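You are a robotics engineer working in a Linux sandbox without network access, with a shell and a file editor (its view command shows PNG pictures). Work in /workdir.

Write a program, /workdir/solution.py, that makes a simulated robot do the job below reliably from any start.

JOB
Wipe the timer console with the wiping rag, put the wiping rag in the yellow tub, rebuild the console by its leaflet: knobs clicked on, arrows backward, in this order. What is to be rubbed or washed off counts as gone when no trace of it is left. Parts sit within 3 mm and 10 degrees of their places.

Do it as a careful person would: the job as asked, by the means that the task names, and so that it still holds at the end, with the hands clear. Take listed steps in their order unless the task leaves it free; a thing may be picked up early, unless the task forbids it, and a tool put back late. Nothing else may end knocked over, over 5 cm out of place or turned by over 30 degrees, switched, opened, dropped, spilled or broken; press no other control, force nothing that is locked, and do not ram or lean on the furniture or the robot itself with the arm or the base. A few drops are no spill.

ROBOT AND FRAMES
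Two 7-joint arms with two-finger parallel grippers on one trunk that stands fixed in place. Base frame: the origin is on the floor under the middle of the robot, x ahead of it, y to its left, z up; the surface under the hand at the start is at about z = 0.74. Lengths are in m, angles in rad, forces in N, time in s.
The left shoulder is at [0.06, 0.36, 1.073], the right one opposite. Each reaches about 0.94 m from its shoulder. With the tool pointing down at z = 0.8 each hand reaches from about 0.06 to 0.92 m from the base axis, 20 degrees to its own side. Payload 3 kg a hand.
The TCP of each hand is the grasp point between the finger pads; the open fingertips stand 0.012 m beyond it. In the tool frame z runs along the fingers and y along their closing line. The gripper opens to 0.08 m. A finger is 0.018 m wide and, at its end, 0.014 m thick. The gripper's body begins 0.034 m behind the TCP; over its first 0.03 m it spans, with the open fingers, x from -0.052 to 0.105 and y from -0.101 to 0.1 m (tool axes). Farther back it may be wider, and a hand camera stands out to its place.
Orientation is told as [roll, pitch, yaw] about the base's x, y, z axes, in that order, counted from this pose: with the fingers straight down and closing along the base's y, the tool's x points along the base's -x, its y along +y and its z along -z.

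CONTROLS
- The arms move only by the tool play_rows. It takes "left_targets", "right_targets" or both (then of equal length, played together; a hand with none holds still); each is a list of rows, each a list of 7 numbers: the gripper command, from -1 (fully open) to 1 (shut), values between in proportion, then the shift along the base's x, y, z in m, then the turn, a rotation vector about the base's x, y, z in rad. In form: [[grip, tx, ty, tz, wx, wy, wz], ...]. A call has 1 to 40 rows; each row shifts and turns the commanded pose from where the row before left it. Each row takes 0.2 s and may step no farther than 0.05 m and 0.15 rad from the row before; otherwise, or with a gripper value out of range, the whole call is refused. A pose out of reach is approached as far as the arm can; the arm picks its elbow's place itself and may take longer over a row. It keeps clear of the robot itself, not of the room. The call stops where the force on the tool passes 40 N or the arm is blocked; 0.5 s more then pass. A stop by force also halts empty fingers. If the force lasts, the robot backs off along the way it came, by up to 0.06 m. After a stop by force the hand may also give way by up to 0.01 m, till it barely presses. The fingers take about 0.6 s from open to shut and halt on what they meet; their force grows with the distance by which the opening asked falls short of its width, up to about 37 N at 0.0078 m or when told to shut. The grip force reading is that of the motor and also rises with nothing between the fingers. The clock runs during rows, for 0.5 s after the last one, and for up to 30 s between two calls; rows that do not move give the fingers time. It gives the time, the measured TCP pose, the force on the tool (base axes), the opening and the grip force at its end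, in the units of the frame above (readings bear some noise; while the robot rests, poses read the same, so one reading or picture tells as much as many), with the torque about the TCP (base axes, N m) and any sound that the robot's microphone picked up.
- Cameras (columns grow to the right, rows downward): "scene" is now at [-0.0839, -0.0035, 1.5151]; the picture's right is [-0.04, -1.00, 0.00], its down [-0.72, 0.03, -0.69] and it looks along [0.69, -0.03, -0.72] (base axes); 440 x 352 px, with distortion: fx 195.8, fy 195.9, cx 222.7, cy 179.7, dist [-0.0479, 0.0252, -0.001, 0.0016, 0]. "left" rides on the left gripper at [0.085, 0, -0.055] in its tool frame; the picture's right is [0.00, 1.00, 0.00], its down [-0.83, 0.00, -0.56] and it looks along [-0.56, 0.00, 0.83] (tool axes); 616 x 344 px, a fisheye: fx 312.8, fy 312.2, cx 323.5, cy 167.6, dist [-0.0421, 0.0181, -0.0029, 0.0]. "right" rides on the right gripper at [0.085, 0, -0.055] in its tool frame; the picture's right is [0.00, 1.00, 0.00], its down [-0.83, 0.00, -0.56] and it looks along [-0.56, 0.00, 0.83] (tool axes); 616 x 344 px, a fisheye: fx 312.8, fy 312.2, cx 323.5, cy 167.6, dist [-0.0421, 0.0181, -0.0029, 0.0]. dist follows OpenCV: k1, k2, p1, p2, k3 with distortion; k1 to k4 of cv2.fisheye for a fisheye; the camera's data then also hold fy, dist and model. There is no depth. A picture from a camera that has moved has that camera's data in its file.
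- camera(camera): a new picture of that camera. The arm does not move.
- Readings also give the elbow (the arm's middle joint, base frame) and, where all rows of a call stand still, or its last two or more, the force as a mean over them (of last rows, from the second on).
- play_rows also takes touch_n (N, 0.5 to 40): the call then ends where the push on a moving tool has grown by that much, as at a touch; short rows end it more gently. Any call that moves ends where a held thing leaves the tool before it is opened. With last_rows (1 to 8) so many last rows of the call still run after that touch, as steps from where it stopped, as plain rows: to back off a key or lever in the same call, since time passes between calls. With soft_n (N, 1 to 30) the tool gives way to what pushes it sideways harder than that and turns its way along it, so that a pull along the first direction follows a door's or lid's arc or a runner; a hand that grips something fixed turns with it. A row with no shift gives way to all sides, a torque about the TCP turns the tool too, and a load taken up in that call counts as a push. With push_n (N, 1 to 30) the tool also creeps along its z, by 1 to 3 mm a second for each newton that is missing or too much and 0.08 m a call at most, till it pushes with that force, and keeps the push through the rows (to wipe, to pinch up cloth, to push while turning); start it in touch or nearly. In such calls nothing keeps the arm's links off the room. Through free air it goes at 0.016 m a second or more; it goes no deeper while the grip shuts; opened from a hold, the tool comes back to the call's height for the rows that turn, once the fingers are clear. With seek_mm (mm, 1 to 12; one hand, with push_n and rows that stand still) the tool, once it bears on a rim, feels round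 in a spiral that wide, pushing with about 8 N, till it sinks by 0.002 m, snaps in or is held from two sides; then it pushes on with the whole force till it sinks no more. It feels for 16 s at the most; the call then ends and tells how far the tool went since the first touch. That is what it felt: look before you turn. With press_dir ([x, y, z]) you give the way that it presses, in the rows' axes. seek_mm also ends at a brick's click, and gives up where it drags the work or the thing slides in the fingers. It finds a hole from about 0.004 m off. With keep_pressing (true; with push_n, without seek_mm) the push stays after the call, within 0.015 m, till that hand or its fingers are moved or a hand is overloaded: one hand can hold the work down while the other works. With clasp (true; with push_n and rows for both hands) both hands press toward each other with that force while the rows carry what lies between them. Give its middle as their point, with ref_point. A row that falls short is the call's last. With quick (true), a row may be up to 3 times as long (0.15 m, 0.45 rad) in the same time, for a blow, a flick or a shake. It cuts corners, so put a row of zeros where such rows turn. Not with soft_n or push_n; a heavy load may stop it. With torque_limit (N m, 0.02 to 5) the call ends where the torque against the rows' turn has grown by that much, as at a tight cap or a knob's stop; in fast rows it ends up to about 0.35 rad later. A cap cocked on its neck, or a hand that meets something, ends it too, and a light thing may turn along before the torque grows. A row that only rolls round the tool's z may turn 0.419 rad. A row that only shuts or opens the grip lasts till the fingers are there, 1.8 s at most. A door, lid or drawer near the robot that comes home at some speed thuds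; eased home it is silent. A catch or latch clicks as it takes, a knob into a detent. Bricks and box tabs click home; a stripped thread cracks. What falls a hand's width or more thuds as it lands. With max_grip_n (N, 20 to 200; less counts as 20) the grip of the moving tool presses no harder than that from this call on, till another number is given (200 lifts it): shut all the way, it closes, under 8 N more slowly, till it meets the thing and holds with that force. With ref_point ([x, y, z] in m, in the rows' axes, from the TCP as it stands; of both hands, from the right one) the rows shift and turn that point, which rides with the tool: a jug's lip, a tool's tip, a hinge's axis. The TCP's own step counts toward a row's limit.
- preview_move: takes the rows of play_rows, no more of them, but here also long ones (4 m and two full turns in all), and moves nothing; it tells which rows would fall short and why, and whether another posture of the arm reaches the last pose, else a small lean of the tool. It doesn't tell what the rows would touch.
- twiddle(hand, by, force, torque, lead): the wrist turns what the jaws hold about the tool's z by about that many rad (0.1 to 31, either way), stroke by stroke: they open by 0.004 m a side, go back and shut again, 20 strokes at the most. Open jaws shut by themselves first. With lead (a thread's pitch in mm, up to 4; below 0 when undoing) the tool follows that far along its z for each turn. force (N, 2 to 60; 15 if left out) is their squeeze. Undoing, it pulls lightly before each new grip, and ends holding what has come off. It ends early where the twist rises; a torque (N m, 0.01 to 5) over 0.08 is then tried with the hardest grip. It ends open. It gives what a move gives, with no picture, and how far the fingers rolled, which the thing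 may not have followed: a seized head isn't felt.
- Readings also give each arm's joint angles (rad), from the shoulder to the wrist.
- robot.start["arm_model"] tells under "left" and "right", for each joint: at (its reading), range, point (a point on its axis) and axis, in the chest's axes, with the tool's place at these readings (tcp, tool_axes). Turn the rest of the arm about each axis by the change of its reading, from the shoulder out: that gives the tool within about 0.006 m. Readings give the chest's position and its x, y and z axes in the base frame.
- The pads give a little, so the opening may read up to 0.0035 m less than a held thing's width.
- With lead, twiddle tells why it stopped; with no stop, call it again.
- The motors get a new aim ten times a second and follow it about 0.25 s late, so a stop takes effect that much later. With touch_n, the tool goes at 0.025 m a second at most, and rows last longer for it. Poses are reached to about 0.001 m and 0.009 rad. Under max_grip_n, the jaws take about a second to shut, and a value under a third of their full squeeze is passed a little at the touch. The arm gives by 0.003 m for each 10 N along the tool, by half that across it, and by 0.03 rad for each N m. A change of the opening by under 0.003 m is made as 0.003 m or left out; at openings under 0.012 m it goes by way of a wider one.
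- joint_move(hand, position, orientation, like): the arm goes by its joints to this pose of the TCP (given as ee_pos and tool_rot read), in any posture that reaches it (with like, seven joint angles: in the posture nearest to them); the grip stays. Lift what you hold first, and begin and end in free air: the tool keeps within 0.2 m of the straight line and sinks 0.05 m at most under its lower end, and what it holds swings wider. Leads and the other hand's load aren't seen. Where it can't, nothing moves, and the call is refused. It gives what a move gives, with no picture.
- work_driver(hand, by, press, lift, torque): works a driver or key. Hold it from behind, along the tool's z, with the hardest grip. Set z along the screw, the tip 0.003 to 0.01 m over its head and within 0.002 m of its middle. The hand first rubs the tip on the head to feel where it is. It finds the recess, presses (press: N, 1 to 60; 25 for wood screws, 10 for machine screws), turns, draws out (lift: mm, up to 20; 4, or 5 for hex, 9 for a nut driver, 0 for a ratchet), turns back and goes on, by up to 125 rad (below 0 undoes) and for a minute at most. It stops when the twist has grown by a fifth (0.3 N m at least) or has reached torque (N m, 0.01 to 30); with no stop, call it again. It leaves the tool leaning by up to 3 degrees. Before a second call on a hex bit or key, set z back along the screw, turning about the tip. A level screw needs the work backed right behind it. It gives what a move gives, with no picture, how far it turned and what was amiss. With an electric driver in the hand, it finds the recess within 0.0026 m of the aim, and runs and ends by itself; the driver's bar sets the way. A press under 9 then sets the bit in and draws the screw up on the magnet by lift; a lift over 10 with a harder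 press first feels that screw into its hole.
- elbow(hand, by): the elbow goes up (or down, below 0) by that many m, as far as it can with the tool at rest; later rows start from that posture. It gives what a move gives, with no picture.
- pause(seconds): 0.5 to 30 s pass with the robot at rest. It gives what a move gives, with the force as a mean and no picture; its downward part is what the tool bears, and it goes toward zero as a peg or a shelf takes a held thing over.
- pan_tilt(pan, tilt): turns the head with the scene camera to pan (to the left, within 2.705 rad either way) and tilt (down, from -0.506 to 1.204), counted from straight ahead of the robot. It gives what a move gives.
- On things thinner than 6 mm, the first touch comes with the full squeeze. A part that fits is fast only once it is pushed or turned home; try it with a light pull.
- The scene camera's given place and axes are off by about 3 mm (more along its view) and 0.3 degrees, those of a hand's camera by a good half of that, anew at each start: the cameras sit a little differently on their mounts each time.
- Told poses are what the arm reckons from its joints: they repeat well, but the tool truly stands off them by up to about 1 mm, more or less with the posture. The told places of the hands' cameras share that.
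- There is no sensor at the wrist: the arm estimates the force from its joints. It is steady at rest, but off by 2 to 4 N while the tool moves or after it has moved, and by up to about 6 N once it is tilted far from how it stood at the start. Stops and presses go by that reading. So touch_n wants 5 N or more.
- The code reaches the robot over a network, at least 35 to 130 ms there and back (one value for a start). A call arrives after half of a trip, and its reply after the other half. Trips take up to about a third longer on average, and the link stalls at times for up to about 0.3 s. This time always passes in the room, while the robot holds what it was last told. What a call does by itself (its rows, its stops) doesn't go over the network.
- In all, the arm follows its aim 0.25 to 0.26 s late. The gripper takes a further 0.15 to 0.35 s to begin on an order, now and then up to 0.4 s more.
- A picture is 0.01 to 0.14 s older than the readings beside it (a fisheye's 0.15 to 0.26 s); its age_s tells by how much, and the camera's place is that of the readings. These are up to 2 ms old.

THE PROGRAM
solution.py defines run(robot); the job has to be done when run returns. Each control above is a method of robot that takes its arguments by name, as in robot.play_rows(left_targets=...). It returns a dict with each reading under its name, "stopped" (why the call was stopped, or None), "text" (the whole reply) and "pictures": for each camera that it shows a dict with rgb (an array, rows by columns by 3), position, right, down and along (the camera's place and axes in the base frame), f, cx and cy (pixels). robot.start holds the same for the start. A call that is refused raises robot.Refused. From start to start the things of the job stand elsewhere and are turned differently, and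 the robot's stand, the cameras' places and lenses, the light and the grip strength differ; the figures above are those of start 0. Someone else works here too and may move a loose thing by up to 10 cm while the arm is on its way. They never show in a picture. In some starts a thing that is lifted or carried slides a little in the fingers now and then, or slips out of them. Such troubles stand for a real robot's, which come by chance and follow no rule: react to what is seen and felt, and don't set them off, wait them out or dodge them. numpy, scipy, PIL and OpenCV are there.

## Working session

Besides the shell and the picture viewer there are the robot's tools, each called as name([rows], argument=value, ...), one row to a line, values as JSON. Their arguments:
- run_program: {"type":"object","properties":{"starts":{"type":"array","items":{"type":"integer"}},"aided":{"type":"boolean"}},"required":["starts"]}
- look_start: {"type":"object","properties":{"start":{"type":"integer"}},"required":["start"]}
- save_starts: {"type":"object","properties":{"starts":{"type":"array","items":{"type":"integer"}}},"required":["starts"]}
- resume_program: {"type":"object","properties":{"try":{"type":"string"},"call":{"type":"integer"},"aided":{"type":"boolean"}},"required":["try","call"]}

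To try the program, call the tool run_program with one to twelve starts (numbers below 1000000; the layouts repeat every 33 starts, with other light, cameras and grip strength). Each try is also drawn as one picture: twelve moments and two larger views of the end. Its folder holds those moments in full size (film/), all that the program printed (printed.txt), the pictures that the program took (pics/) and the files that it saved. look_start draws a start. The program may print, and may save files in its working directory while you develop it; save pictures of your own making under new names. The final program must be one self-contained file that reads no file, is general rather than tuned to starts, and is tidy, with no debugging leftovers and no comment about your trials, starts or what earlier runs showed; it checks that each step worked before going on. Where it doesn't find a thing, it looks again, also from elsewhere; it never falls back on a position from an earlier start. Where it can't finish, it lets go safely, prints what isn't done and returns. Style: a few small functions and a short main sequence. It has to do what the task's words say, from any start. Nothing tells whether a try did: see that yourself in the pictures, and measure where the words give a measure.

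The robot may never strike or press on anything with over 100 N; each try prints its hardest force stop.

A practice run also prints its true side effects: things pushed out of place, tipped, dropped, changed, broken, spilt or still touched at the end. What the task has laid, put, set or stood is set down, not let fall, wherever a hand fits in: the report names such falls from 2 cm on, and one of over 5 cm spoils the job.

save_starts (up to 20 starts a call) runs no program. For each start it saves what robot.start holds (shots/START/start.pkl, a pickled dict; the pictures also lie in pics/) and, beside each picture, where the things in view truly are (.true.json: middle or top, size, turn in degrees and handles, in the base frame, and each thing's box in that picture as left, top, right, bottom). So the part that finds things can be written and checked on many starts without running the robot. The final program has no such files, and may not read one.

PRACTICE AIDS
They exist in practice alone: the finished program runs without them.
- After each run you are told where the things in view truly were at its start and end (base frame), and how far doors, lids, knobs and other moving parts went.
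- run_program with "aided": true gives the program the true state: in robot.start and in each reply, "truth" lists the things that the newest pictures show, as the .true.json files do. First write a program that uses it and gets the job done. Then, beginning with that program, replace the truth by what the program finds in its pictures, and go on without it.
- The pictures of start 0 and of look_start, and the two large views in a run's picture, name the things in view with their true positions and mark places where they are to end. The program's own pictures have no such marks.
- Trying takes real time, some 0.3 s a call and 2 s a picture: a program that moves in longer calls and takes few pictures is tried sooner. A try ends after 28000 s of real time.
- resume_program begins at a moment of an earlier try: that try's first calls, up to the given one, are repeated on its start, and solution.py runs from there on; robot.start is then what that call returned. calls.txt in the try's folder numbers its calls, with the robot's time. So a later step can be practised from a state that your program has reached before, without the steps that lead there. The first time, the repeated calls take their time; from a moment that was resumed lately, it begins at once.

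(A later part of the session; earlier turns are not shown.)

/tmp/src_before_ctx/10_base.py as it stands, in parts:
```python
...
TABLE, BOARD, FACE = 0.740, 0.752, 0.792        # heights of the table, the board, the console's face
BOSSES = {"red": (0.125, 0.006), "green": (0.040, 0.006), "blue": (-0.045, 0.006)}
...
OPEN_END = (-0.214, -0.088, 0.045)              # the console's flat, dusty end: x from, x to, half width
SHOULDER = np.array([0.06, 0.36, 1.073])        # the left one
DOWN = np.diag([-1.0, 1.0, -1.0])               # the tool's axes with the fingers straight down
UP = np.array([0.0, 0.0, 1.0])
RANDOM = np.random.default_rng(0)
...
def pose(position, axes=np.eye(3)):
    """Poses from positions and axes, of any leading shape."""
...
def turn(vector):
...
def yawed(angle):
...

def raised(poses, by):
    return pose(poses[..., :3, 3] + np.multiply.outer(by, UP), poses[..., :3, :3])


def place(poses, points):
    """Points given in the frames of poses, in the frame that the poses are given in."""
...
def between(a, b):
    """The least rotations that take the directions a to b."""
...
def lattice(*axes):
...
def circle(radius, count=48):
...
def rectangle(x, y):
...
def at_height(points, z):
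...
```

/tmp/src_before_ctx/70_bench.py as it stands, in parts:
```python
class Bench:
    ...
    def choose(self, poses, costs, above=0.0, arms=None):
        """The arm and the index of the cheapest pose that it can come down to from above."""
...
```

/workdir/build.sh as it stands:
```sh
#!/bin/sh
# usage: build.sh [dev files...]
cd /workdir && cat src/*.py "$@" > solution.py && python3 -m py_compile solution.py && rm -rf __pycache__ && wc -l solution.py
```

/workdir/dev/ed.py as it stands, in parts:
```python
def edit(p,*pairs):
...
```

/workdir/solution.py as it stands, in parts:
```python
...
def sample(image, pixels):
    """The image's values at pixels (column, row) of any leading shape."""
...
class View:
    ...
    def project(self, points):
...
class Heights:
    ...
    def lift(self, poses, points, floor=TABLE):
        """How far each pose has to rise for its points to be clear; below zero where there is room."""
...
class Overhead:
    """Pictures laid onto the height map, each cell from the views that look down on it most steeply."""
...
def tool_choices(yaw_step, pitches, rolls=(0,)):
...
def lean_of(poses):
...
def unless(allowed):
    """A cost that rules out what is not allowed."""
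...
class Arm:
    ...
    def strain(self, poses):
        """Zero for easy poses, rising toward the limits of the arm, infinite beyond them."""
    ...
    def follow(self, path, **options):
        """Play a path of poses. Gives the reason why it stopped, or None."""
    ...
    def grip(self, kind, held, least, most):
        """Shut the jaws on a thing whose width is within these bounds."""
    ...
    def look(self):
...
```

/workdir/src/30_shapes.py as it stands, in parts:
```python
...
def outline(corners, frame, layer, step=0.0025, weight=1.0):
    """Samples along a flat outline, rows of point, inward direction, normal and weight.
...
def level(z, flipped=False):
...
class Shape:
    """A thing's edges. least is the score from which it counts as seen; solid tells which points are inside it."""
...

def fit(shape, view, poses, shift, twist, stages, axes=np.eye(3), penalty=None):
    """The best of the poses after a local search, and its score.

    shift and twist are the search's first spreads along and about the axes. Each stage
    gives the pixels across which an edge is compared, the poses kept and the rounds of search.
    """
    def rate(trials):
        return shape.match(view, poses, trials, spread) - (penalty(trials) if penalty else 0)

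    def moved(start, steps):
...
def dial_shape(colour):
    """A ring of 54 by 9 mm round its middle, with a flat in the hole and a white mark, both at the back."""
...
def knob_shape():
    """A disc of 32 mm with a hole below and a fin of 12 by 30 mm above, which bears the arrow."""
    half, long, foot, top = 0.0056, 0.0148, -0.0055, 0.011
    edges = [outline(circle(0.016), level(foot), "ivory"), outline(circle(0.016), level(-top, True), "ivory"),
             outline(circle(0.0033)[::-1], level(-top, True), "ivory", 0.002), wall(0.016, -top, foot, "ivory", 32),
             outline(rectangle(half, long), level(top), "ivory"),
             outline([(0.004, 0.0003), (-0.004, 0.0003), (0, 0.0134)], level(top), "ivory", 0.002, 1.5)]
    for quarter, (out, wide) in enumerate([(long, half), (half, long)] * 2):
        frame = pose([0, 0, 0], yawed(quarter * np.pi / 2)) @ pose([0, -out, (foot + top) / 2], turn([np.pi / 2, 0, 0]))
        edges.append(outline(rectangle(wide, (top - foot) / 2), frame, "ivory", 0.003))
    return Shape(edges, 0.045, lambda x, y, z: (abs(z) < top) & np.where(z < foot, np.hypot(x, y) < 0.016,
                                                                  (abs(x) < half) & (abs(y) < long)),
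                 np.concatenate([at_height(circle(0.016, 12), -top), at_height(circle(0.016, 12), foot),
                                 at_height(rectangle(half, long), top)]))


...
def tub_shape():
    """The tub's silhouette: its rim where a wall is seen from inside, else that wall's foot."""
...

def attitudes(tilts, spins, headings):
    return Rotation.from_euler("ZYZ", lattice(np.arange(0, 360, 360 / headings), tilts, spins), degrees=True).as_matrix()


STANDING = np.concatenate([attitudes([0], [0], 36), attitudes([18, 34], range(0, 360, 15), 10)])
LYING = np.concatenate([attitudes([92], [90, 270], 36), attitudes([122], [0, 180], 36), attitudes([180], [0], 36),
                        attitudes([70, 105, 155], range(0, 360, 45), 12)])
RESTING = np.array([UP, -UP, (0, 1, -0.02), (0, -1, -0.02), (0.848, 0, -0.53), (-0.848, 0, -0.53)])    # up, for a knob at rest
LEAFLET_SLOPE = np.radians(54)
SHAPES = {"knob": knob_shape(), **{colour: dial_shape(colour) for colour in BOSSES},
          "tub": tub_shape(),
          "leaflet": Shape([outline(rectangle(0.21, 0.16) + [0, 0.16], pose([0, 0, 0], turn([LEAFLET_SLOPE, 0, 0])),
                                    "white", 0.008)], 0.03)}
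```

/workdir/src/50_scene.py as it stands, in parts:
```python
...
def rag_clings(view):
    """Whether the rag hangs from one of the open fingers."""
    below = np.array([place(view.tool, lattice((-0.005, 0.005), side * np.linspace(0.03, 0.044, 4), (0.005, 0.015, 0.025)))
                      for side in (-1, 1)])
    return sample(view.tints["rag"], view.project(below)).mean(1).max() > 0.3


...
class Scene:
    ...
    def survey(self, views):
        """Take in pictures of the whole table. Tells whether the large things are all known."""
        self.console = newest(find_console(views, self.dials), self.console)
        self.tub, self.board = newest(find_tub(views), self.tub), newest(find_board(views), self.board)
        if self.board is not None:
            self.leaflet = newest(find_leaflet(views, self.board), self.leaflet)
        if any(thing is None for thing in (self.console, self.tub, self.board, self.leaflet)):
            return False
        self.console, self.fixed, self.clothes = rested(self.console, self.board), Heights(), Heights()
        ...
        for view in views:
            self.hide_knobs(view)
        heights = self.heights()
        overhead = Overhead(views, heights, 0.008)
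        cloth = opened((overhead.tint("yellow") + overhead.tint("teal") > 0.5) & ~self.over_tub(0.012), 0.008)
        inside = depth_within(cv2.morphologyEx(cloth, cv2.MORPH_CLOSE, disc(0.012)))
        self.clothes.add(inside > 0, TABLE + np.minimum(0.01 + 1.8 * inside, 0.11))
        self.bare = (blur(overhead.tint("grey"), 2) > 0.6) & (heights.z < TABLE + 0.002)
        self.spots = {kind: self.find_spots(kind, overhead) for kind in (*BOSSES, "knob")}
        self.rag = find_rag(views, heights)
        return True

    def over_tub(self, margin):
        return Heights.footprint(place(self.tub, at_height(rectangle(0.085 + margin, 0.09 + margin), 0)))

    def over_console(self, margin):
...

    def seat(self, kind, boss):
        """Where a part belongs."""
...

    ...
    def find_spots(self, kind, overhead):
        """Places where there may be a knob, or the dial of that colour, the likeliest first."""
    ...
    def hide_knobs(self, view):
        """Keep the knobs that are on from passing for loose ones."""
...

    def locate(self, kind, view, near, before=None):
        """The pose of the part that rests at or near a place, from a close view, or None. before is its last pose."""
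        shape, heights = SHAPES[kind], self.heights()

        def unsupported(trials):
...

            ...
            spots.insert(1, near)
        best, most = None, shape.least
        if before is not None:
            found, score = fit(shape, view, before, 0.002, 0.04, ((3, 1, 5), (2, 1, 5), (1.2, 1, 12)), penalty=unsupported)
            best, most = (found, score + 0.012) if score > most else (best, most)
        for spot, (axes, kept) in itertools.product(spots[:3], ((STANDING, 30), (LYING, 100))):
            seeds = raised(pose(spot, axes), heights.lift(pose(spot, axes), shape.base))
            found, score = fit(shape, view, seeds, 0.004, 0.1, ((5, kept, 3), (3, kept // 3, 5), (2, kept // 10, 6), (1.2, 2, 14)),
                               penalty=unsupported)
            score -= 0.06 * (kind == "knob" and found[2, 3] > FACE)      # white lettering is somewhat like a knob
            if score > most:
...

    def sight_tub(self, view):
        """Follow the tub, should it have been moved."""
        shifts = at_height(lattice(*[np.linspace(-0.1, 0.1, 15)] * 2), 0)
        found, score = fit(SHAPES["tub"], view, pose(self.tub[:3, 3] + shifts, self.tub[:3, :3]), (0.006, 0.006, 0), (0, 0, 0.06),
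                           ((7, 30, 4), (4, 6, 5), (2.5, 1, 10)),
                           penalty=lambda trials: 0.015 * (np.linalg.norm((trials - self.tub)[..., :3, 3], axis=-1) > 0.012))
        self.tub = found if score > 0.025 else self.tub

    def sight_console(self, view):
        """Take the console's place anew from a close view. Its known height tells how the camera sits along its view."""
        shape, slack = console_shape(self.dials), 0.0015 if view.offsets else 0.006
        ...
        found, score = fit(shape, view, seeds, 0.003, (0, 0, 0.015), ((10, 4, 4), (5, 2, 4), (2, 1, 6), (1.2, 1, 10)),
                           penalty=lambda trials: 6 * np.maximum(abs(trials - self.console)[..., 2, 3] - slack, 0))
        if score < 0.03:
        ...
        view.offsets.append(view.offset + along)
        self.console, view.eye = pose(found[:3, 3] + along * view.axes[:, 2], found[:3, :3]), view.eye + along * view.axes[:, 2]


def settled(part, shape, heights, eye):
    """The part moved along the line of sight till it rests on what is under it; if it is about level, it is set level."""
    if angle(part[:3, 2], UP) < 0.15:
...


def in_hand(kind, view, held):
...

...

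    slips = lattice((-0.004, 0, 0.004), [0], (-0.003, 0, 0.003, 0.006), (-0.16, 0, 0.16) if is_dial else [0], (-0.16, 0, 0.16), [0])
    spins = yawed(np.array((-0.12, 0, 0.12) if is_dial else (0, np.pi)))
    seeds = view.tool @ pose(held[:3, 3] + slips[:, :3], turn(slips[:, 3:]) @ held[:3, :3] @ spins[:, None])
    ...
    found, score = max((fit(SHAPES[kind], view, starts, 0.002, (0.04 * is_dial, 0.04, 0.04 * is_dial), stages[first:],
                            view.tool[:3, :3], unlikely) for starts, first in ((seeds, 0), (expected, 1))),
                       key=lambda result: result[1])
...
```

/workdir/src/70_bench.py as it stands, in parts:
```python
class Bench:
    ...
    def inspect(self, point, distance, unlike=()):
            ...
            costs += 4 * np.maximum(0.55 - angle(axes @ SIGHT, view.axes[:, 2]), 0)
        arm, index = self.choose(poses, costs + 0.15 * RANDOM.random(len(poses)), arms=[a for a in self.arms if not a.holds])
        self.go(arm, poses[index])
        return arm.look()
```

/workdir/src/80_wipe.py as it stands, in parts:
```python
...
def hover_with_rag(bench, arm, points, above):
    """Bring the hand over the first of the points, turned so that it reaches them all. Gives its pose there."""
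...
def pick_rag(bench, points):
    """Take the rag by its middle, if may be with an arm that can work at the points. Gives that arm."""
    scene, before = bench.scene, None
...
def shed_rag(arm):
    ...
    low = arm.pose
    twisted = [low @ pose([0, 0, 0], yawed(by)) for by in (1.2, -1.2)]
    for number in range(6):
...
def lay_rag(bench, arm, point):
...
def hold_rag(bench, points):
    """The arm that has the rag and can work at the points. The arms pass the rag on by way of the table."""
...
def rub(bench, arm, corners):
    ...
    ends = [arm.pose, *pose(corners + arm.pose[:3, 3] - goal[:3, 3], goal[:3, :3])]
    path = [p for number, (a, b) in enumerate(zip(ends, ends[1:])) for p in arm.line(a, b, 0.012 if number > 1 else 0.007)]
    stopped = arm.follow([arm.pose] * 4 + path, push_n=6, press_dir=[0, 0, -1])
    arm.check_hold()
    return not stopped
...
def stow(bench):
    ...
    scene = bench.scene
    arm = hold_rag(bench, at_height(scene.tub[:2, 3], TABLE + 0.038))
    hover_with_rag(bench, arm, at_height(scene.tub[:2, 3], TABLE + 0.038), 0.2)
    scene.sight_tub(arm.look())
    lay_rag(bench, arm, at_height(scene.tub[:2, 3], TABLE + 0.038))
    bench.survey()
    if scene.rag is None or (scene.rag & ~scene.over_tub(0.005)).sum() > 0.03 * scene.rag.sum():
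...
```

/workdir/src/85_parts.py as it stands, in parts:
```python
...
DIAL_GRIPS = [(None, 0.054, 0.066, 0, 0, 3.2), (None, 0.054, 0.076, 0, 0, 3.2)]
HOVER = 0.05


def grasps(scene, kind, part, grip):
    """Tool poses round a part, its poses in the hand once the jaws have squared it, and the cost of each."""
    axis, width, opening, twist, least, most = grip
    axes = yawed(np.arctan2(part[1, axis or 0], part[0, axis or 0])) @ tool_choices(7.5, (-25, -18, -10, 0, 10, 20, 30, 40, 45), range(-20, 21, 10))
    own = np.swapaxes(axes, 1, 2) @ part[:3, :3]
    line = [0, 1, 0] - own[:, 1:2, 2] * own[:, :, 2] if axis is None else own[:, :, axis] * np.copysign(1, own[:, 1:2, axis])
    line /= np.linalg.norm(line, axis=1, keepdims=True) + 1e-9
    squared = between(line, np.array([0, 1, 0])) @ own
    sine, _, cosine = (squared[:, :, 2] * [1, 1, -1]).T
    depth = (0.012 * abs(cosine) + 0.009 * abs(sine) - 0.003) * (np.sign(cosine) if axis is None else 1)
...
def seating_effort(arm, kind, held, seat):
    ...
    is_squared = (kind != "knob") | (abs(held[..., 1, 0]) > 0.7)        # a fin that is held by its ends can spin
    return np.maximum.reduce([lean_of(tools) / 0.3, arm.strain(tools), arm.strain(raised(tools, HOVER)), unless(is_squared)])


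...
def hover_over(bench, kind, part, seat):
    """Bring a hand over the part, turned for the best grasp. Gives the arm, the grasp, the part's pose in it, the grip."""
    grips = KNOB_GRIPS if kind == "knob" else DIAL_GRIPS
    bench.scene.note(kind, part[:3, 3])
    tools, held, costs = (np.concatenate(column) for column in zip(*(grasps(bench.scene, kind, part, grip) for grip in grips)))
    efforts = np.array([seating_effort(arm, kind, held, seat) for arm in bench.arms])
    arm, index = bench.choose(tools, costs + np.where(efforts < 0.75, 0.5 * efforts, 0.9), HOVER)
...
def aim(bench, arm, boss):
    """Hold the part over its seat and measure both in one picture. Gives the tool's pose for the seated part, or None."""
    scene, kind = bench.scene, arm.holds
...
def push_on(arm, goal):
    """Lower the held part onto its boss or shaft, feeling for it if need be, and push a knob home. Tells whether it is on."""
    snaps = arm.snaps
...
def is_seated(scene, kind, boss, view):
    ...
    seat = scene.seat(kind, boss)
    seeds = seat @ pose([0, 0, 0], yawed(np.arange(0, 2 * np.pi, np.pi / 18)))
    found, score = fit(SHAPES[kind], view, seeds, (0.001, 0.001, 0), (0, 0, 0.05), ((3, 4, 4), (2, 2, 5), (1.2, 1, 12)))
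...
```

```bash
cd /workdir && python3 - <<'EOF'
import sys; sys.path.insert(0,'dev')
from ed import edit
edit('src/30_shapes.py',
('''    return Rotation.from_euler("ZYZ", lattice(np.arange(0, 360, 360 / headings), tilts, spins), degrees=True).as_matrix()
''','''    angles = lattice(np.arange(0, 360, 360 / headings), tilts, spins)
    return Rotation.from_euler("ZYZ", angles, degrees=True).as_matrix()
'''),
('''RESTING = np.array([UP, -UP, (0, 1, -0.02), (0, -1, -0.02), (0.848, 0, -0.53), (-0.848, 0, -0.53)])    # up, for a knob at rest
''','''# Which way is up for a knob at rest, in its own frame.
RESTING = np.array([UP, -UP, (0, 1, -0.02), (0, -1, -0.02), (0.848, 0, -0.53), (-0.848, 0, -0.53)])
'''),
('''SHAPES = {"knob": knob_shape(), **{colour: dial_shape(colour) for colour in BOSSES},
          "tub": tub_shape(),
          "leaflet": Shape([outline(rectangle(0.21, 0.16) + [0, 0.16], pose([0, 0, 0], turn([LEAFLET_SLOPE, 0, 0])),
                                    "white", 0.008)], 0.03)}
''','''SHAPES = {"knob": knob_shape(), "tub": tub_shape(), "leaflet": leaflet_shape(),
          **{colour: dial_shape(colour) for colour in BOSSES}}
'''),
('''def attitudes(''','''def leaflet_shape():
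    """The leaflet's sheet, which leans back from the middle of its foot."""
    leaning = pose([0, 0, 0], turn([LEAFLET_SLOPE, 0, 0]))
    return Shape([outline(rectangle(0.21, 0.16) + [0, 0.16], leaning, "white", 0.008)], 0.03)


def attitudes('''),
('''LEAFLET_SLOPE = np.radians(54)
''',''),
('''    return Shape(edges, 0.045, lambda x, y, z: (abs(z) < top) & np.where(z < foot, np.hypot(x, y) < 0.016,
                                                                  (abs(x) < half) & (abs(y) < long)),
                 np.concatenate([at_height(circle(0.016, 12), -top), at_height(circle(0.016, 12), foot),
                                 at_height(rectangle(half, long), top)]))
''','''
    def solid(x, y, z):
        return (abs(z) < top) & np.where(z < foot, np.hypot(x, y) < 0.016, (abs(x) < half) & (abs(y) < long))

    body = [at_height(circle(0.016, 12), z) for z in (-top, foot)] + [at_height(rectangle(half, long), top)]
    return Shape(edges, 0.045, solid, np.concatenate(body))
'''),
('''        frame = pose([0, 0, 0], yawed(quarter * np.pi / 2)) @ pose([0, -out, (foot + top) / 2], turn([np.pi / 2, 0, 0]))
''','''        frame = spun(quarter * np.pi / 2) @ pose([0, -out, (foot + top) / 2], turn([np.pi / 2, 0, 0]))
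'''))
edit('src/10_base.py',
('''SHOULDER =''','''LEAFLET_SLOPE = np.radians(54)
SHOULDER ='''),
('''def raised(''','''def spun(angle):
    return pose([0, 0, 0], yawed(angle))


def raised('''))
edit('src/50_scene.py',
('''    below = np.array([place(view.tool, lattice((-0.005, 0.005), side * np.linspace(0.03, 0.044, 4), (0.005, 0.015, 0.025)))
                      for side in (-1, 1)])
    return sample(view.tints["rag"], view.project(below)).mean(1).max() > 0.3
''','''    below = [lattice((-0.005, 0.005), side * np.linspace(0.03, 0.044, 4), (0.005, 0.015, 0.025)) for side in (-1, 1)]
    return sample(view.tints["rag"], view.project(place(view.tool, below))).mean(1).max() > 0.3
'''),
('''    def locate(self, kind, view, near, before=None):
        """The pose of the part that rests at or near a place, from a close view, or None. before is its last pose."""
        shape, heights = SHAPES[kind], self.heights()
''','''    def spots_near(self, kind, view, near):
        """The three places in a close view that are most worth searching for a part last seen at near."""
        self.hide_knobs(view)
        spots = self.find_spots(kind, Overhead([view], self.heights(), 0.008))
        spots.sort(key=lambda spot: np.linalg.norm(spot - near))
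        spots = [spot for spot in spots if np.linalg.norm(spot - near) < 0.14]
        if not spots or np.linalg.norm((spots[0] - near)[:2]) > 0.008:
            spots.insert(1, near)
        return spots[:3]

    def locate(self, kind, view, near, before=None):
        """The pose of the part that rests at or near a place, from a close view, or None. before is its last pose."""
        shape, heights, spots = SHAPES[kind], self.heights(), self.spots_near(kind, view, near)
'''),
('''        self.hide_knobs(view)
        spots = sorted(self.find_spots(kind, Overhead([view], heights, 0.008)), key=lambda spot: np.linalg.norm(spot - near))
        spots = [spot for spot in spots if np.linalg.norm(spot - near) < 0.14]
        if not spots or np.linalg.norm((spots[0] - near)[:2]) > 0.008:
            spots.insert(1, near)
        best, most = None, shape.least
        if before is not None:
            found, score = fit(shape, view, before, 0.002, 0.04, ((3, 1, 5), (2, 1, 5), (1.2, 1, 12)), penalty=unsupported)
            best, most = (found, score + 0.012) if score > most else (best, most)
        for spot, (axes, kept) in itertools.product(spots[:3], ((STANDING, 30), (LYING, 100))):
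            seeds = raised(pose(spot, axes), heights.lift(pose(spot, axes), shape.base))
            found, score = fit(shape, view, seeds, 0.004, 0.1, ((5, kept, 3), (3, kept // 3, 5), (2, kept // 10, 6), (1.2, 2, 14)),
                               penalty=unsupported)
''','''        best, most = None, shape.least
        if before is not None:
            found, score = fit(shape, view, before, 0.002, 0.04, ((3, 1, 5), (2, 1, 5), (1.2, 1, 12)), unsupported)
            best, most = (found, score + 0.012) if score > most else (best, most)
        for spot, (axes, kept) in itertools.product(spots, ((STANDING, 30), (LYING, 100))):
            seeds = raised(pose(spot, axes), heights.lift(pose(spot, axes), shape.base))
            stages = ((5, kept, 3), (3, kept // 3, 5), (2, kept // 10, 6), (1.2, 2, 14))
            found, score = fit(shape, view, seeds, 0.004, 0.1, stages, unsupported)
'''),
('''        shifts = at_height(lattice(*[np.linspace(-0.1, 0.1, 15)] * 2), 0)
        found, score = fit(SHAPES["tub"], view, pose(self.tub[:3, 3] + shifts, self.tub[:3, :3]), (0.006, 0.006, 0), (0, 0, 0.06),
                           ((7, 30, 4), (4, 6, 5), (2.5, 1, 10)),
                           penalty=lambda trials: 0.015 * (np.linalg.norm((trials - self.tub)[..., :3, 3], axis=-1) > 0.012))
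''','''        def moved(trials):
            return 0.015 * (np.linalg.norm((trials - self.tub)[..., :3, 3], axis=-1) > 0.012)

        seeds = pose(at_height(lattice(*[np.linspace(-0.1, 0.1, 15)] * 2), 0)) @ self.tub
        stages = ((7, 30, 4), (4, 6, 5), (2.5, 1, 10))
        found, score = fit(SHAPES["tub"], view, seeds, (0.006, 0.006, 0), (0, 0, 0.06), stages, moved)
'''),
('''"""Take the console's place anew from a close view. Its known height tells how the camera sits along its view."""''',
 '''"""Take the console's place anew from a close view. Its known height gives the camera's offset."""'''),
('''                           penalty=lambda trials: 6 *''','''                           lambda trials: 6 *'''),
('''        self.console, view.eye = pose(found[:3, 3] + along * view.axes[:, 2], found[:3, :3]), view.eye + along * view.axes[:, 2]
''','''        view.eye += along * view.axes[:, 2]
        self.console = pose(along * view.axes[:, 2]) @ found
'''),
('''"""The part moved along the line of sight till it rests on what is under it; if it is about level, it is set level."""''',
 '''"""The part moved along the line of sight till it rests on what is under it, and set level if it nearly is."""'''),
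('''    slips = lattice((-0.004, 0, 0.004), [0], (-0.003, 0, 0.003, 0.006), (-0.16, 0, 0.16) if is_dial else [0], (-0.16, 0, 0.16), [0])
''','''    tilts = (-0.16, 0, 0.16)
    slips = lattice((-0.004, 0, 0.004), [0], (-0.003, 0, 0.003, 0.006), tilts if is_dial else [0], tilts, [0])
'''),
('''                            view.tool[:3, :3], unlikely) for starts''','''                            unlikely, view.tool[:3, :3]) for starts'''))
edit('src/30_shapes.py',("def fit(shape, view, poses, shift, twist, stages, axes=np.eye(3), penalty=None):","def fit(shape, view, poses, shift, twist, stages, penalty=None, axes=np.eye(3)):"))
edit('src/70_bench.py',
('''        arm, index = self.choose(poses, costs + 0.15 * RANDOM.random(len(poses)), arms=[a for a in self.arms if not a.holds])
''','''        empty = [arm for arm in self.arms if not arm.holds]
        arm, index = self.choose(poses, costs + 0.15 * RANDOM.random(len(poses)), arms=empty)
'''))
edit('src/80_wipe.py',
('''    path = [p for number, (a, b) in enumerate(zip(ends, ends[1:])) for p in arm.line(a, b, 0.012 if number > 1 else 0.007)]
    stopped = arm.follow([arm.pose] * 4 + path, push_n=6, press_dir=[0, 0, -1])
''','''    path = [arm.pose] * 4
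    for number, (start, end) in enumerate(zip(ends, ends[1:])):
        path += arm.line(start, end, 0.012 if number > 1 else 0.007)
    stopped = arm.follow(path, push_n=6, press_dir=[0, 0, -1])
'''),
("[low @ pose([0, 0, 0], yawed(by)) for by in (1.2, -1.2)]","[low @ spun(by) for by in (1.2, -1.2)]"),
('''    arm = hold_rag(bench, at_height(scene.tub[:2, 3], TABLE + 0.038))
    hover_with_rag(bench, arm, at_height(scene.tub[:2, 3], TABLE + 0.038), 0.2)
    scene.sight_tub(arm.look())
    lay_rag(bench, arm, at_height(scene.tub[:2, 3], TABLE + 0.038))
''','''    arm = hold_rag(bench, scene.in_tub())
    hover_with_rag(bench, arm, scene.in_tub(), 0.2)
    scene.sight_tub(arm.look())
    lay_rag(bench, arm, scene.in_tub())
'''),
("if may be with an arm","if possible with an arm"))
edit('src/50_scene.py',('''    def seat(self, kind, boss):''','''    def in_tub(self):
        """Where the hand lets go of the rag."""
        return at_height(self.tub[:2, 3], TABLE + 0.038)

    def seat(self, kind, boss):'''))
edit('src/85_parts.py',
('''HOVER = 0.05


def grasps(scene, kind, part, grip):
    """Tool poses round a part, its poses in the hand once the jaws have squared it, and the cost of each."""
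    axis, width, opening, twist, least, most = grip
    axes = yawed(np.arctan2(part[1, axis or 0], part[0, axis or 0])) @ tool_choices(7.5, (-25, -18, -10, 0, 10, 20, 30, 40, 45), range(-20, 21, 10))
    own = np.swapaxes(axes, 1, 2) @ part[:3, :3]
    line = [0, 1, 0] - own[:, 1:2, 2] * own[:, :, 2] if axis is None else own[:, :, axis] * np.copysign(1, own[:, 1:2, axis])
    line /= np.linalg.norm(line, axis=1, keepdims=True) + 1e-9
    squared = between(line, np.array([0, 1, 0])) @ own
''','''GRASP_AXES = tool_choices(7.5, (-25, -18, -10, 0, 10, 20, 30, 40, 45), range(-20, 21, 10))
HOVER = 0.05


def squaring(own, axis):
    """For a part's axes in the tool's frame: its line that the jaws close on, and its axes once they have."""
    if axis is None:
        line = [0, 1, 0] - own[:, 1:2, 2] * own[:, :, 2]
    else:
        line = own[:, :, axis] * np.copysign(1, own[:, 1:2, axis])
    line /= np.linalg.norm(line, axis=1, keepdims=True) + 1e-9
    return line, between(line, np.array([0, 1, 0])) @ own


def grasps(scene, part, grip):
    """Tool poses round a part, its poses in the hand once the jaws have squared it, and the cost of each."""
    axis, width, opening, twist, least, most = grip
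    axes = yawed(np.arctan2(part[1, axis or 0], part[0, axis or 0])) @ GRASP_AXES
    line, squared = squaring(np.swapaxes(axes, 1, 2) @ part[:3, :3], axis)
'''),
('''    return np.maximum.reduce([lean_of(tools) / 0.3, arm.strain(tools), arm.strain(raised(tools, HOVER)), unless(is_squared)])
''','''    strain = np.maximum(arm.strain(tools), arm.strain(raised(tools, HOVER)))
    return np.maximum(lean_of(tools) / 0.3, strain) + unless(is_squared)
'''),
('''"""Bring a hand over the part, turned for the best grasp. Gives the arm, the grasp, the part's pose in it, the grip."""''',
 '''"""Bring a hand over the part for the best grasp. Gives the arm, the grasp, the part's pose in it, and the grip."""'''),
('''    tools, held, costs = (np.concatenate(column) for column in zip(*(grasps(bench.scene, kind, part, grip) for grip in grips)))
''','''    tools, held, costs = map(np.concatenate, zip(*(grasps(bench.scene, part, grip) for grip in grips)))
'''),
('''"""Hold the part over its seat and measure both in one picture. Gives the tool's pose for the seated part, or None."""''',
 '''"""Hold the part over its seat and measure both in one picture. Gives the tool's pose that seats it, or None."""'''),
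('''"""Lower the held part onto its boss or shaft, feeling for it if need be, and push a knob home. Tells whether it is on."""''',
 '''"""Lower the held part onto its seat, feeling for it if need be, and push a knob home. Tells whether it is on."""'''),
("seat @ pose([0, 0, 0], yawed(np.arange(0, 2 * np.pi, np.pi / 18)))","seat @ spun(np.arange(0, 2 * np.pi, np.pi / 18))"))
EOF
./build.sh && awk '{ if (length($0)>120) print length($0)": "NR": "$0 }' solution.py | cut -c1-175; grep -n "penalty" solution.py; python3 -c "import solution" && cd dev && python3 b8.py '026_start12*'
```

```text
1354 solution.py
247:def fit(shape, view, poses, shift, twist, stages, penalty=None, axes=np.eye(3)):
254:        return shape.match(view, poses, trials, spread) - (penalty(trials) if penalty else 0)
knob 19 mean [-0.4 -0.1  0.2  0.1  0.4  0.   0.2 31.5  7.7] sd [0.6 0.6 0.6 0.3 1.2 1.  0.8 2.1 0.8] xy pct [0.8 1.4 1.7 1.9]
dial 25 mean [ 0.2 -0.6  0.1  0.   0.2 -0.2 -0.  21.3 10.9] sd [0.8 0.8 0.7 0.7 0.9 0.8 1.4 7.  3.1] xy pct [0.8 2.1 2.2 2.2]
time 17
```

```bash
cd /workdir && ./build.sh dev/hook.py && cat dev/sum.py
```

```text
1423 solution.py
# short account of runs: anomalies and final errors
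import sys,glob,re,pickle,numpy as np
for d in sorted(glob.glob('/workdir/runs/'+sys.argv[1])):
    try: T=open(d+'/log.txt').read().splitlines()
    except FileNotFoundError: continue
    ev=[]
    for l in T:
        n=re.match(r'\s*#(\d+)',l); n=n.group(1) if n else ''
        if not n and not l.startswith(('Done','calls')): ev.append('!!'+l[:70])
        elif 'limit at' in l: ev.append(f'#{n} STOP'+re.search(r'at (\d+) N',l).group(1))
        elif 'SET DOWN' in l: ev.append(f'#{n} setdown'+l.split('tilt')[-1])
        elif 'seek_mm' in l: ev.append(f'#{n} seek'+('' if 'sank' in l else '?')+str([round(float(x)*1000) for x in re.findall(r'-?[\d.]+',l.split('touch: ')[-1].split(']')[0])[:3]]).replace(' ',''))
        elif 'locate' in l and l.endswith('None'): ev.append(f'#{n} none')
        elif 'preview' in l: ev.append(f'#{n} preview')
        elif 'seated' in l and 'False' in l: ev.append(f'#{n} unseated')
        elif 'GRIP' in l and 'rag' in l: ev.append(f'#{n} rag{l.split()[2][0]}'+l.split(' w ')[1].split()[0])
        elif 'clings' in l: ev.append('cling'+l.split()[2][0])
        elif 'dusty' in l: ev.append('d'+l.split()[-1])
        elif 'sight_tub' in l: ev.append('tub'+l.split()[2])
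        elif 'in_hand' in l:
            m=np.array(eval(l.split('moved ')[1].split(']')[0]+']')); q=eval(l.split()[3])[0]
            if np.linalg.norm(m)>4.5 or q<0.02: ev.append(f'#{n} slid{np.linalg.norm(m):.0f}(q{q})')
        elif 'locate' in l and 'err' in l:
            e=np.array(eval(l.split('err ')[1].split(']')[0]+']'))
            if np.linalg.norm(e)>4.5: ev.append(f'#{n} locerr{np.linalg.norm(e):.0f}')
        if 'heard' in l and 'snap' not in l: ev.append(f'#{n} '+l[l.index('heard'):][:30])
    print(d.split('/')[-1],'L%d'%(int(d.split('start')[-1])%33),' '.join(ev))
```

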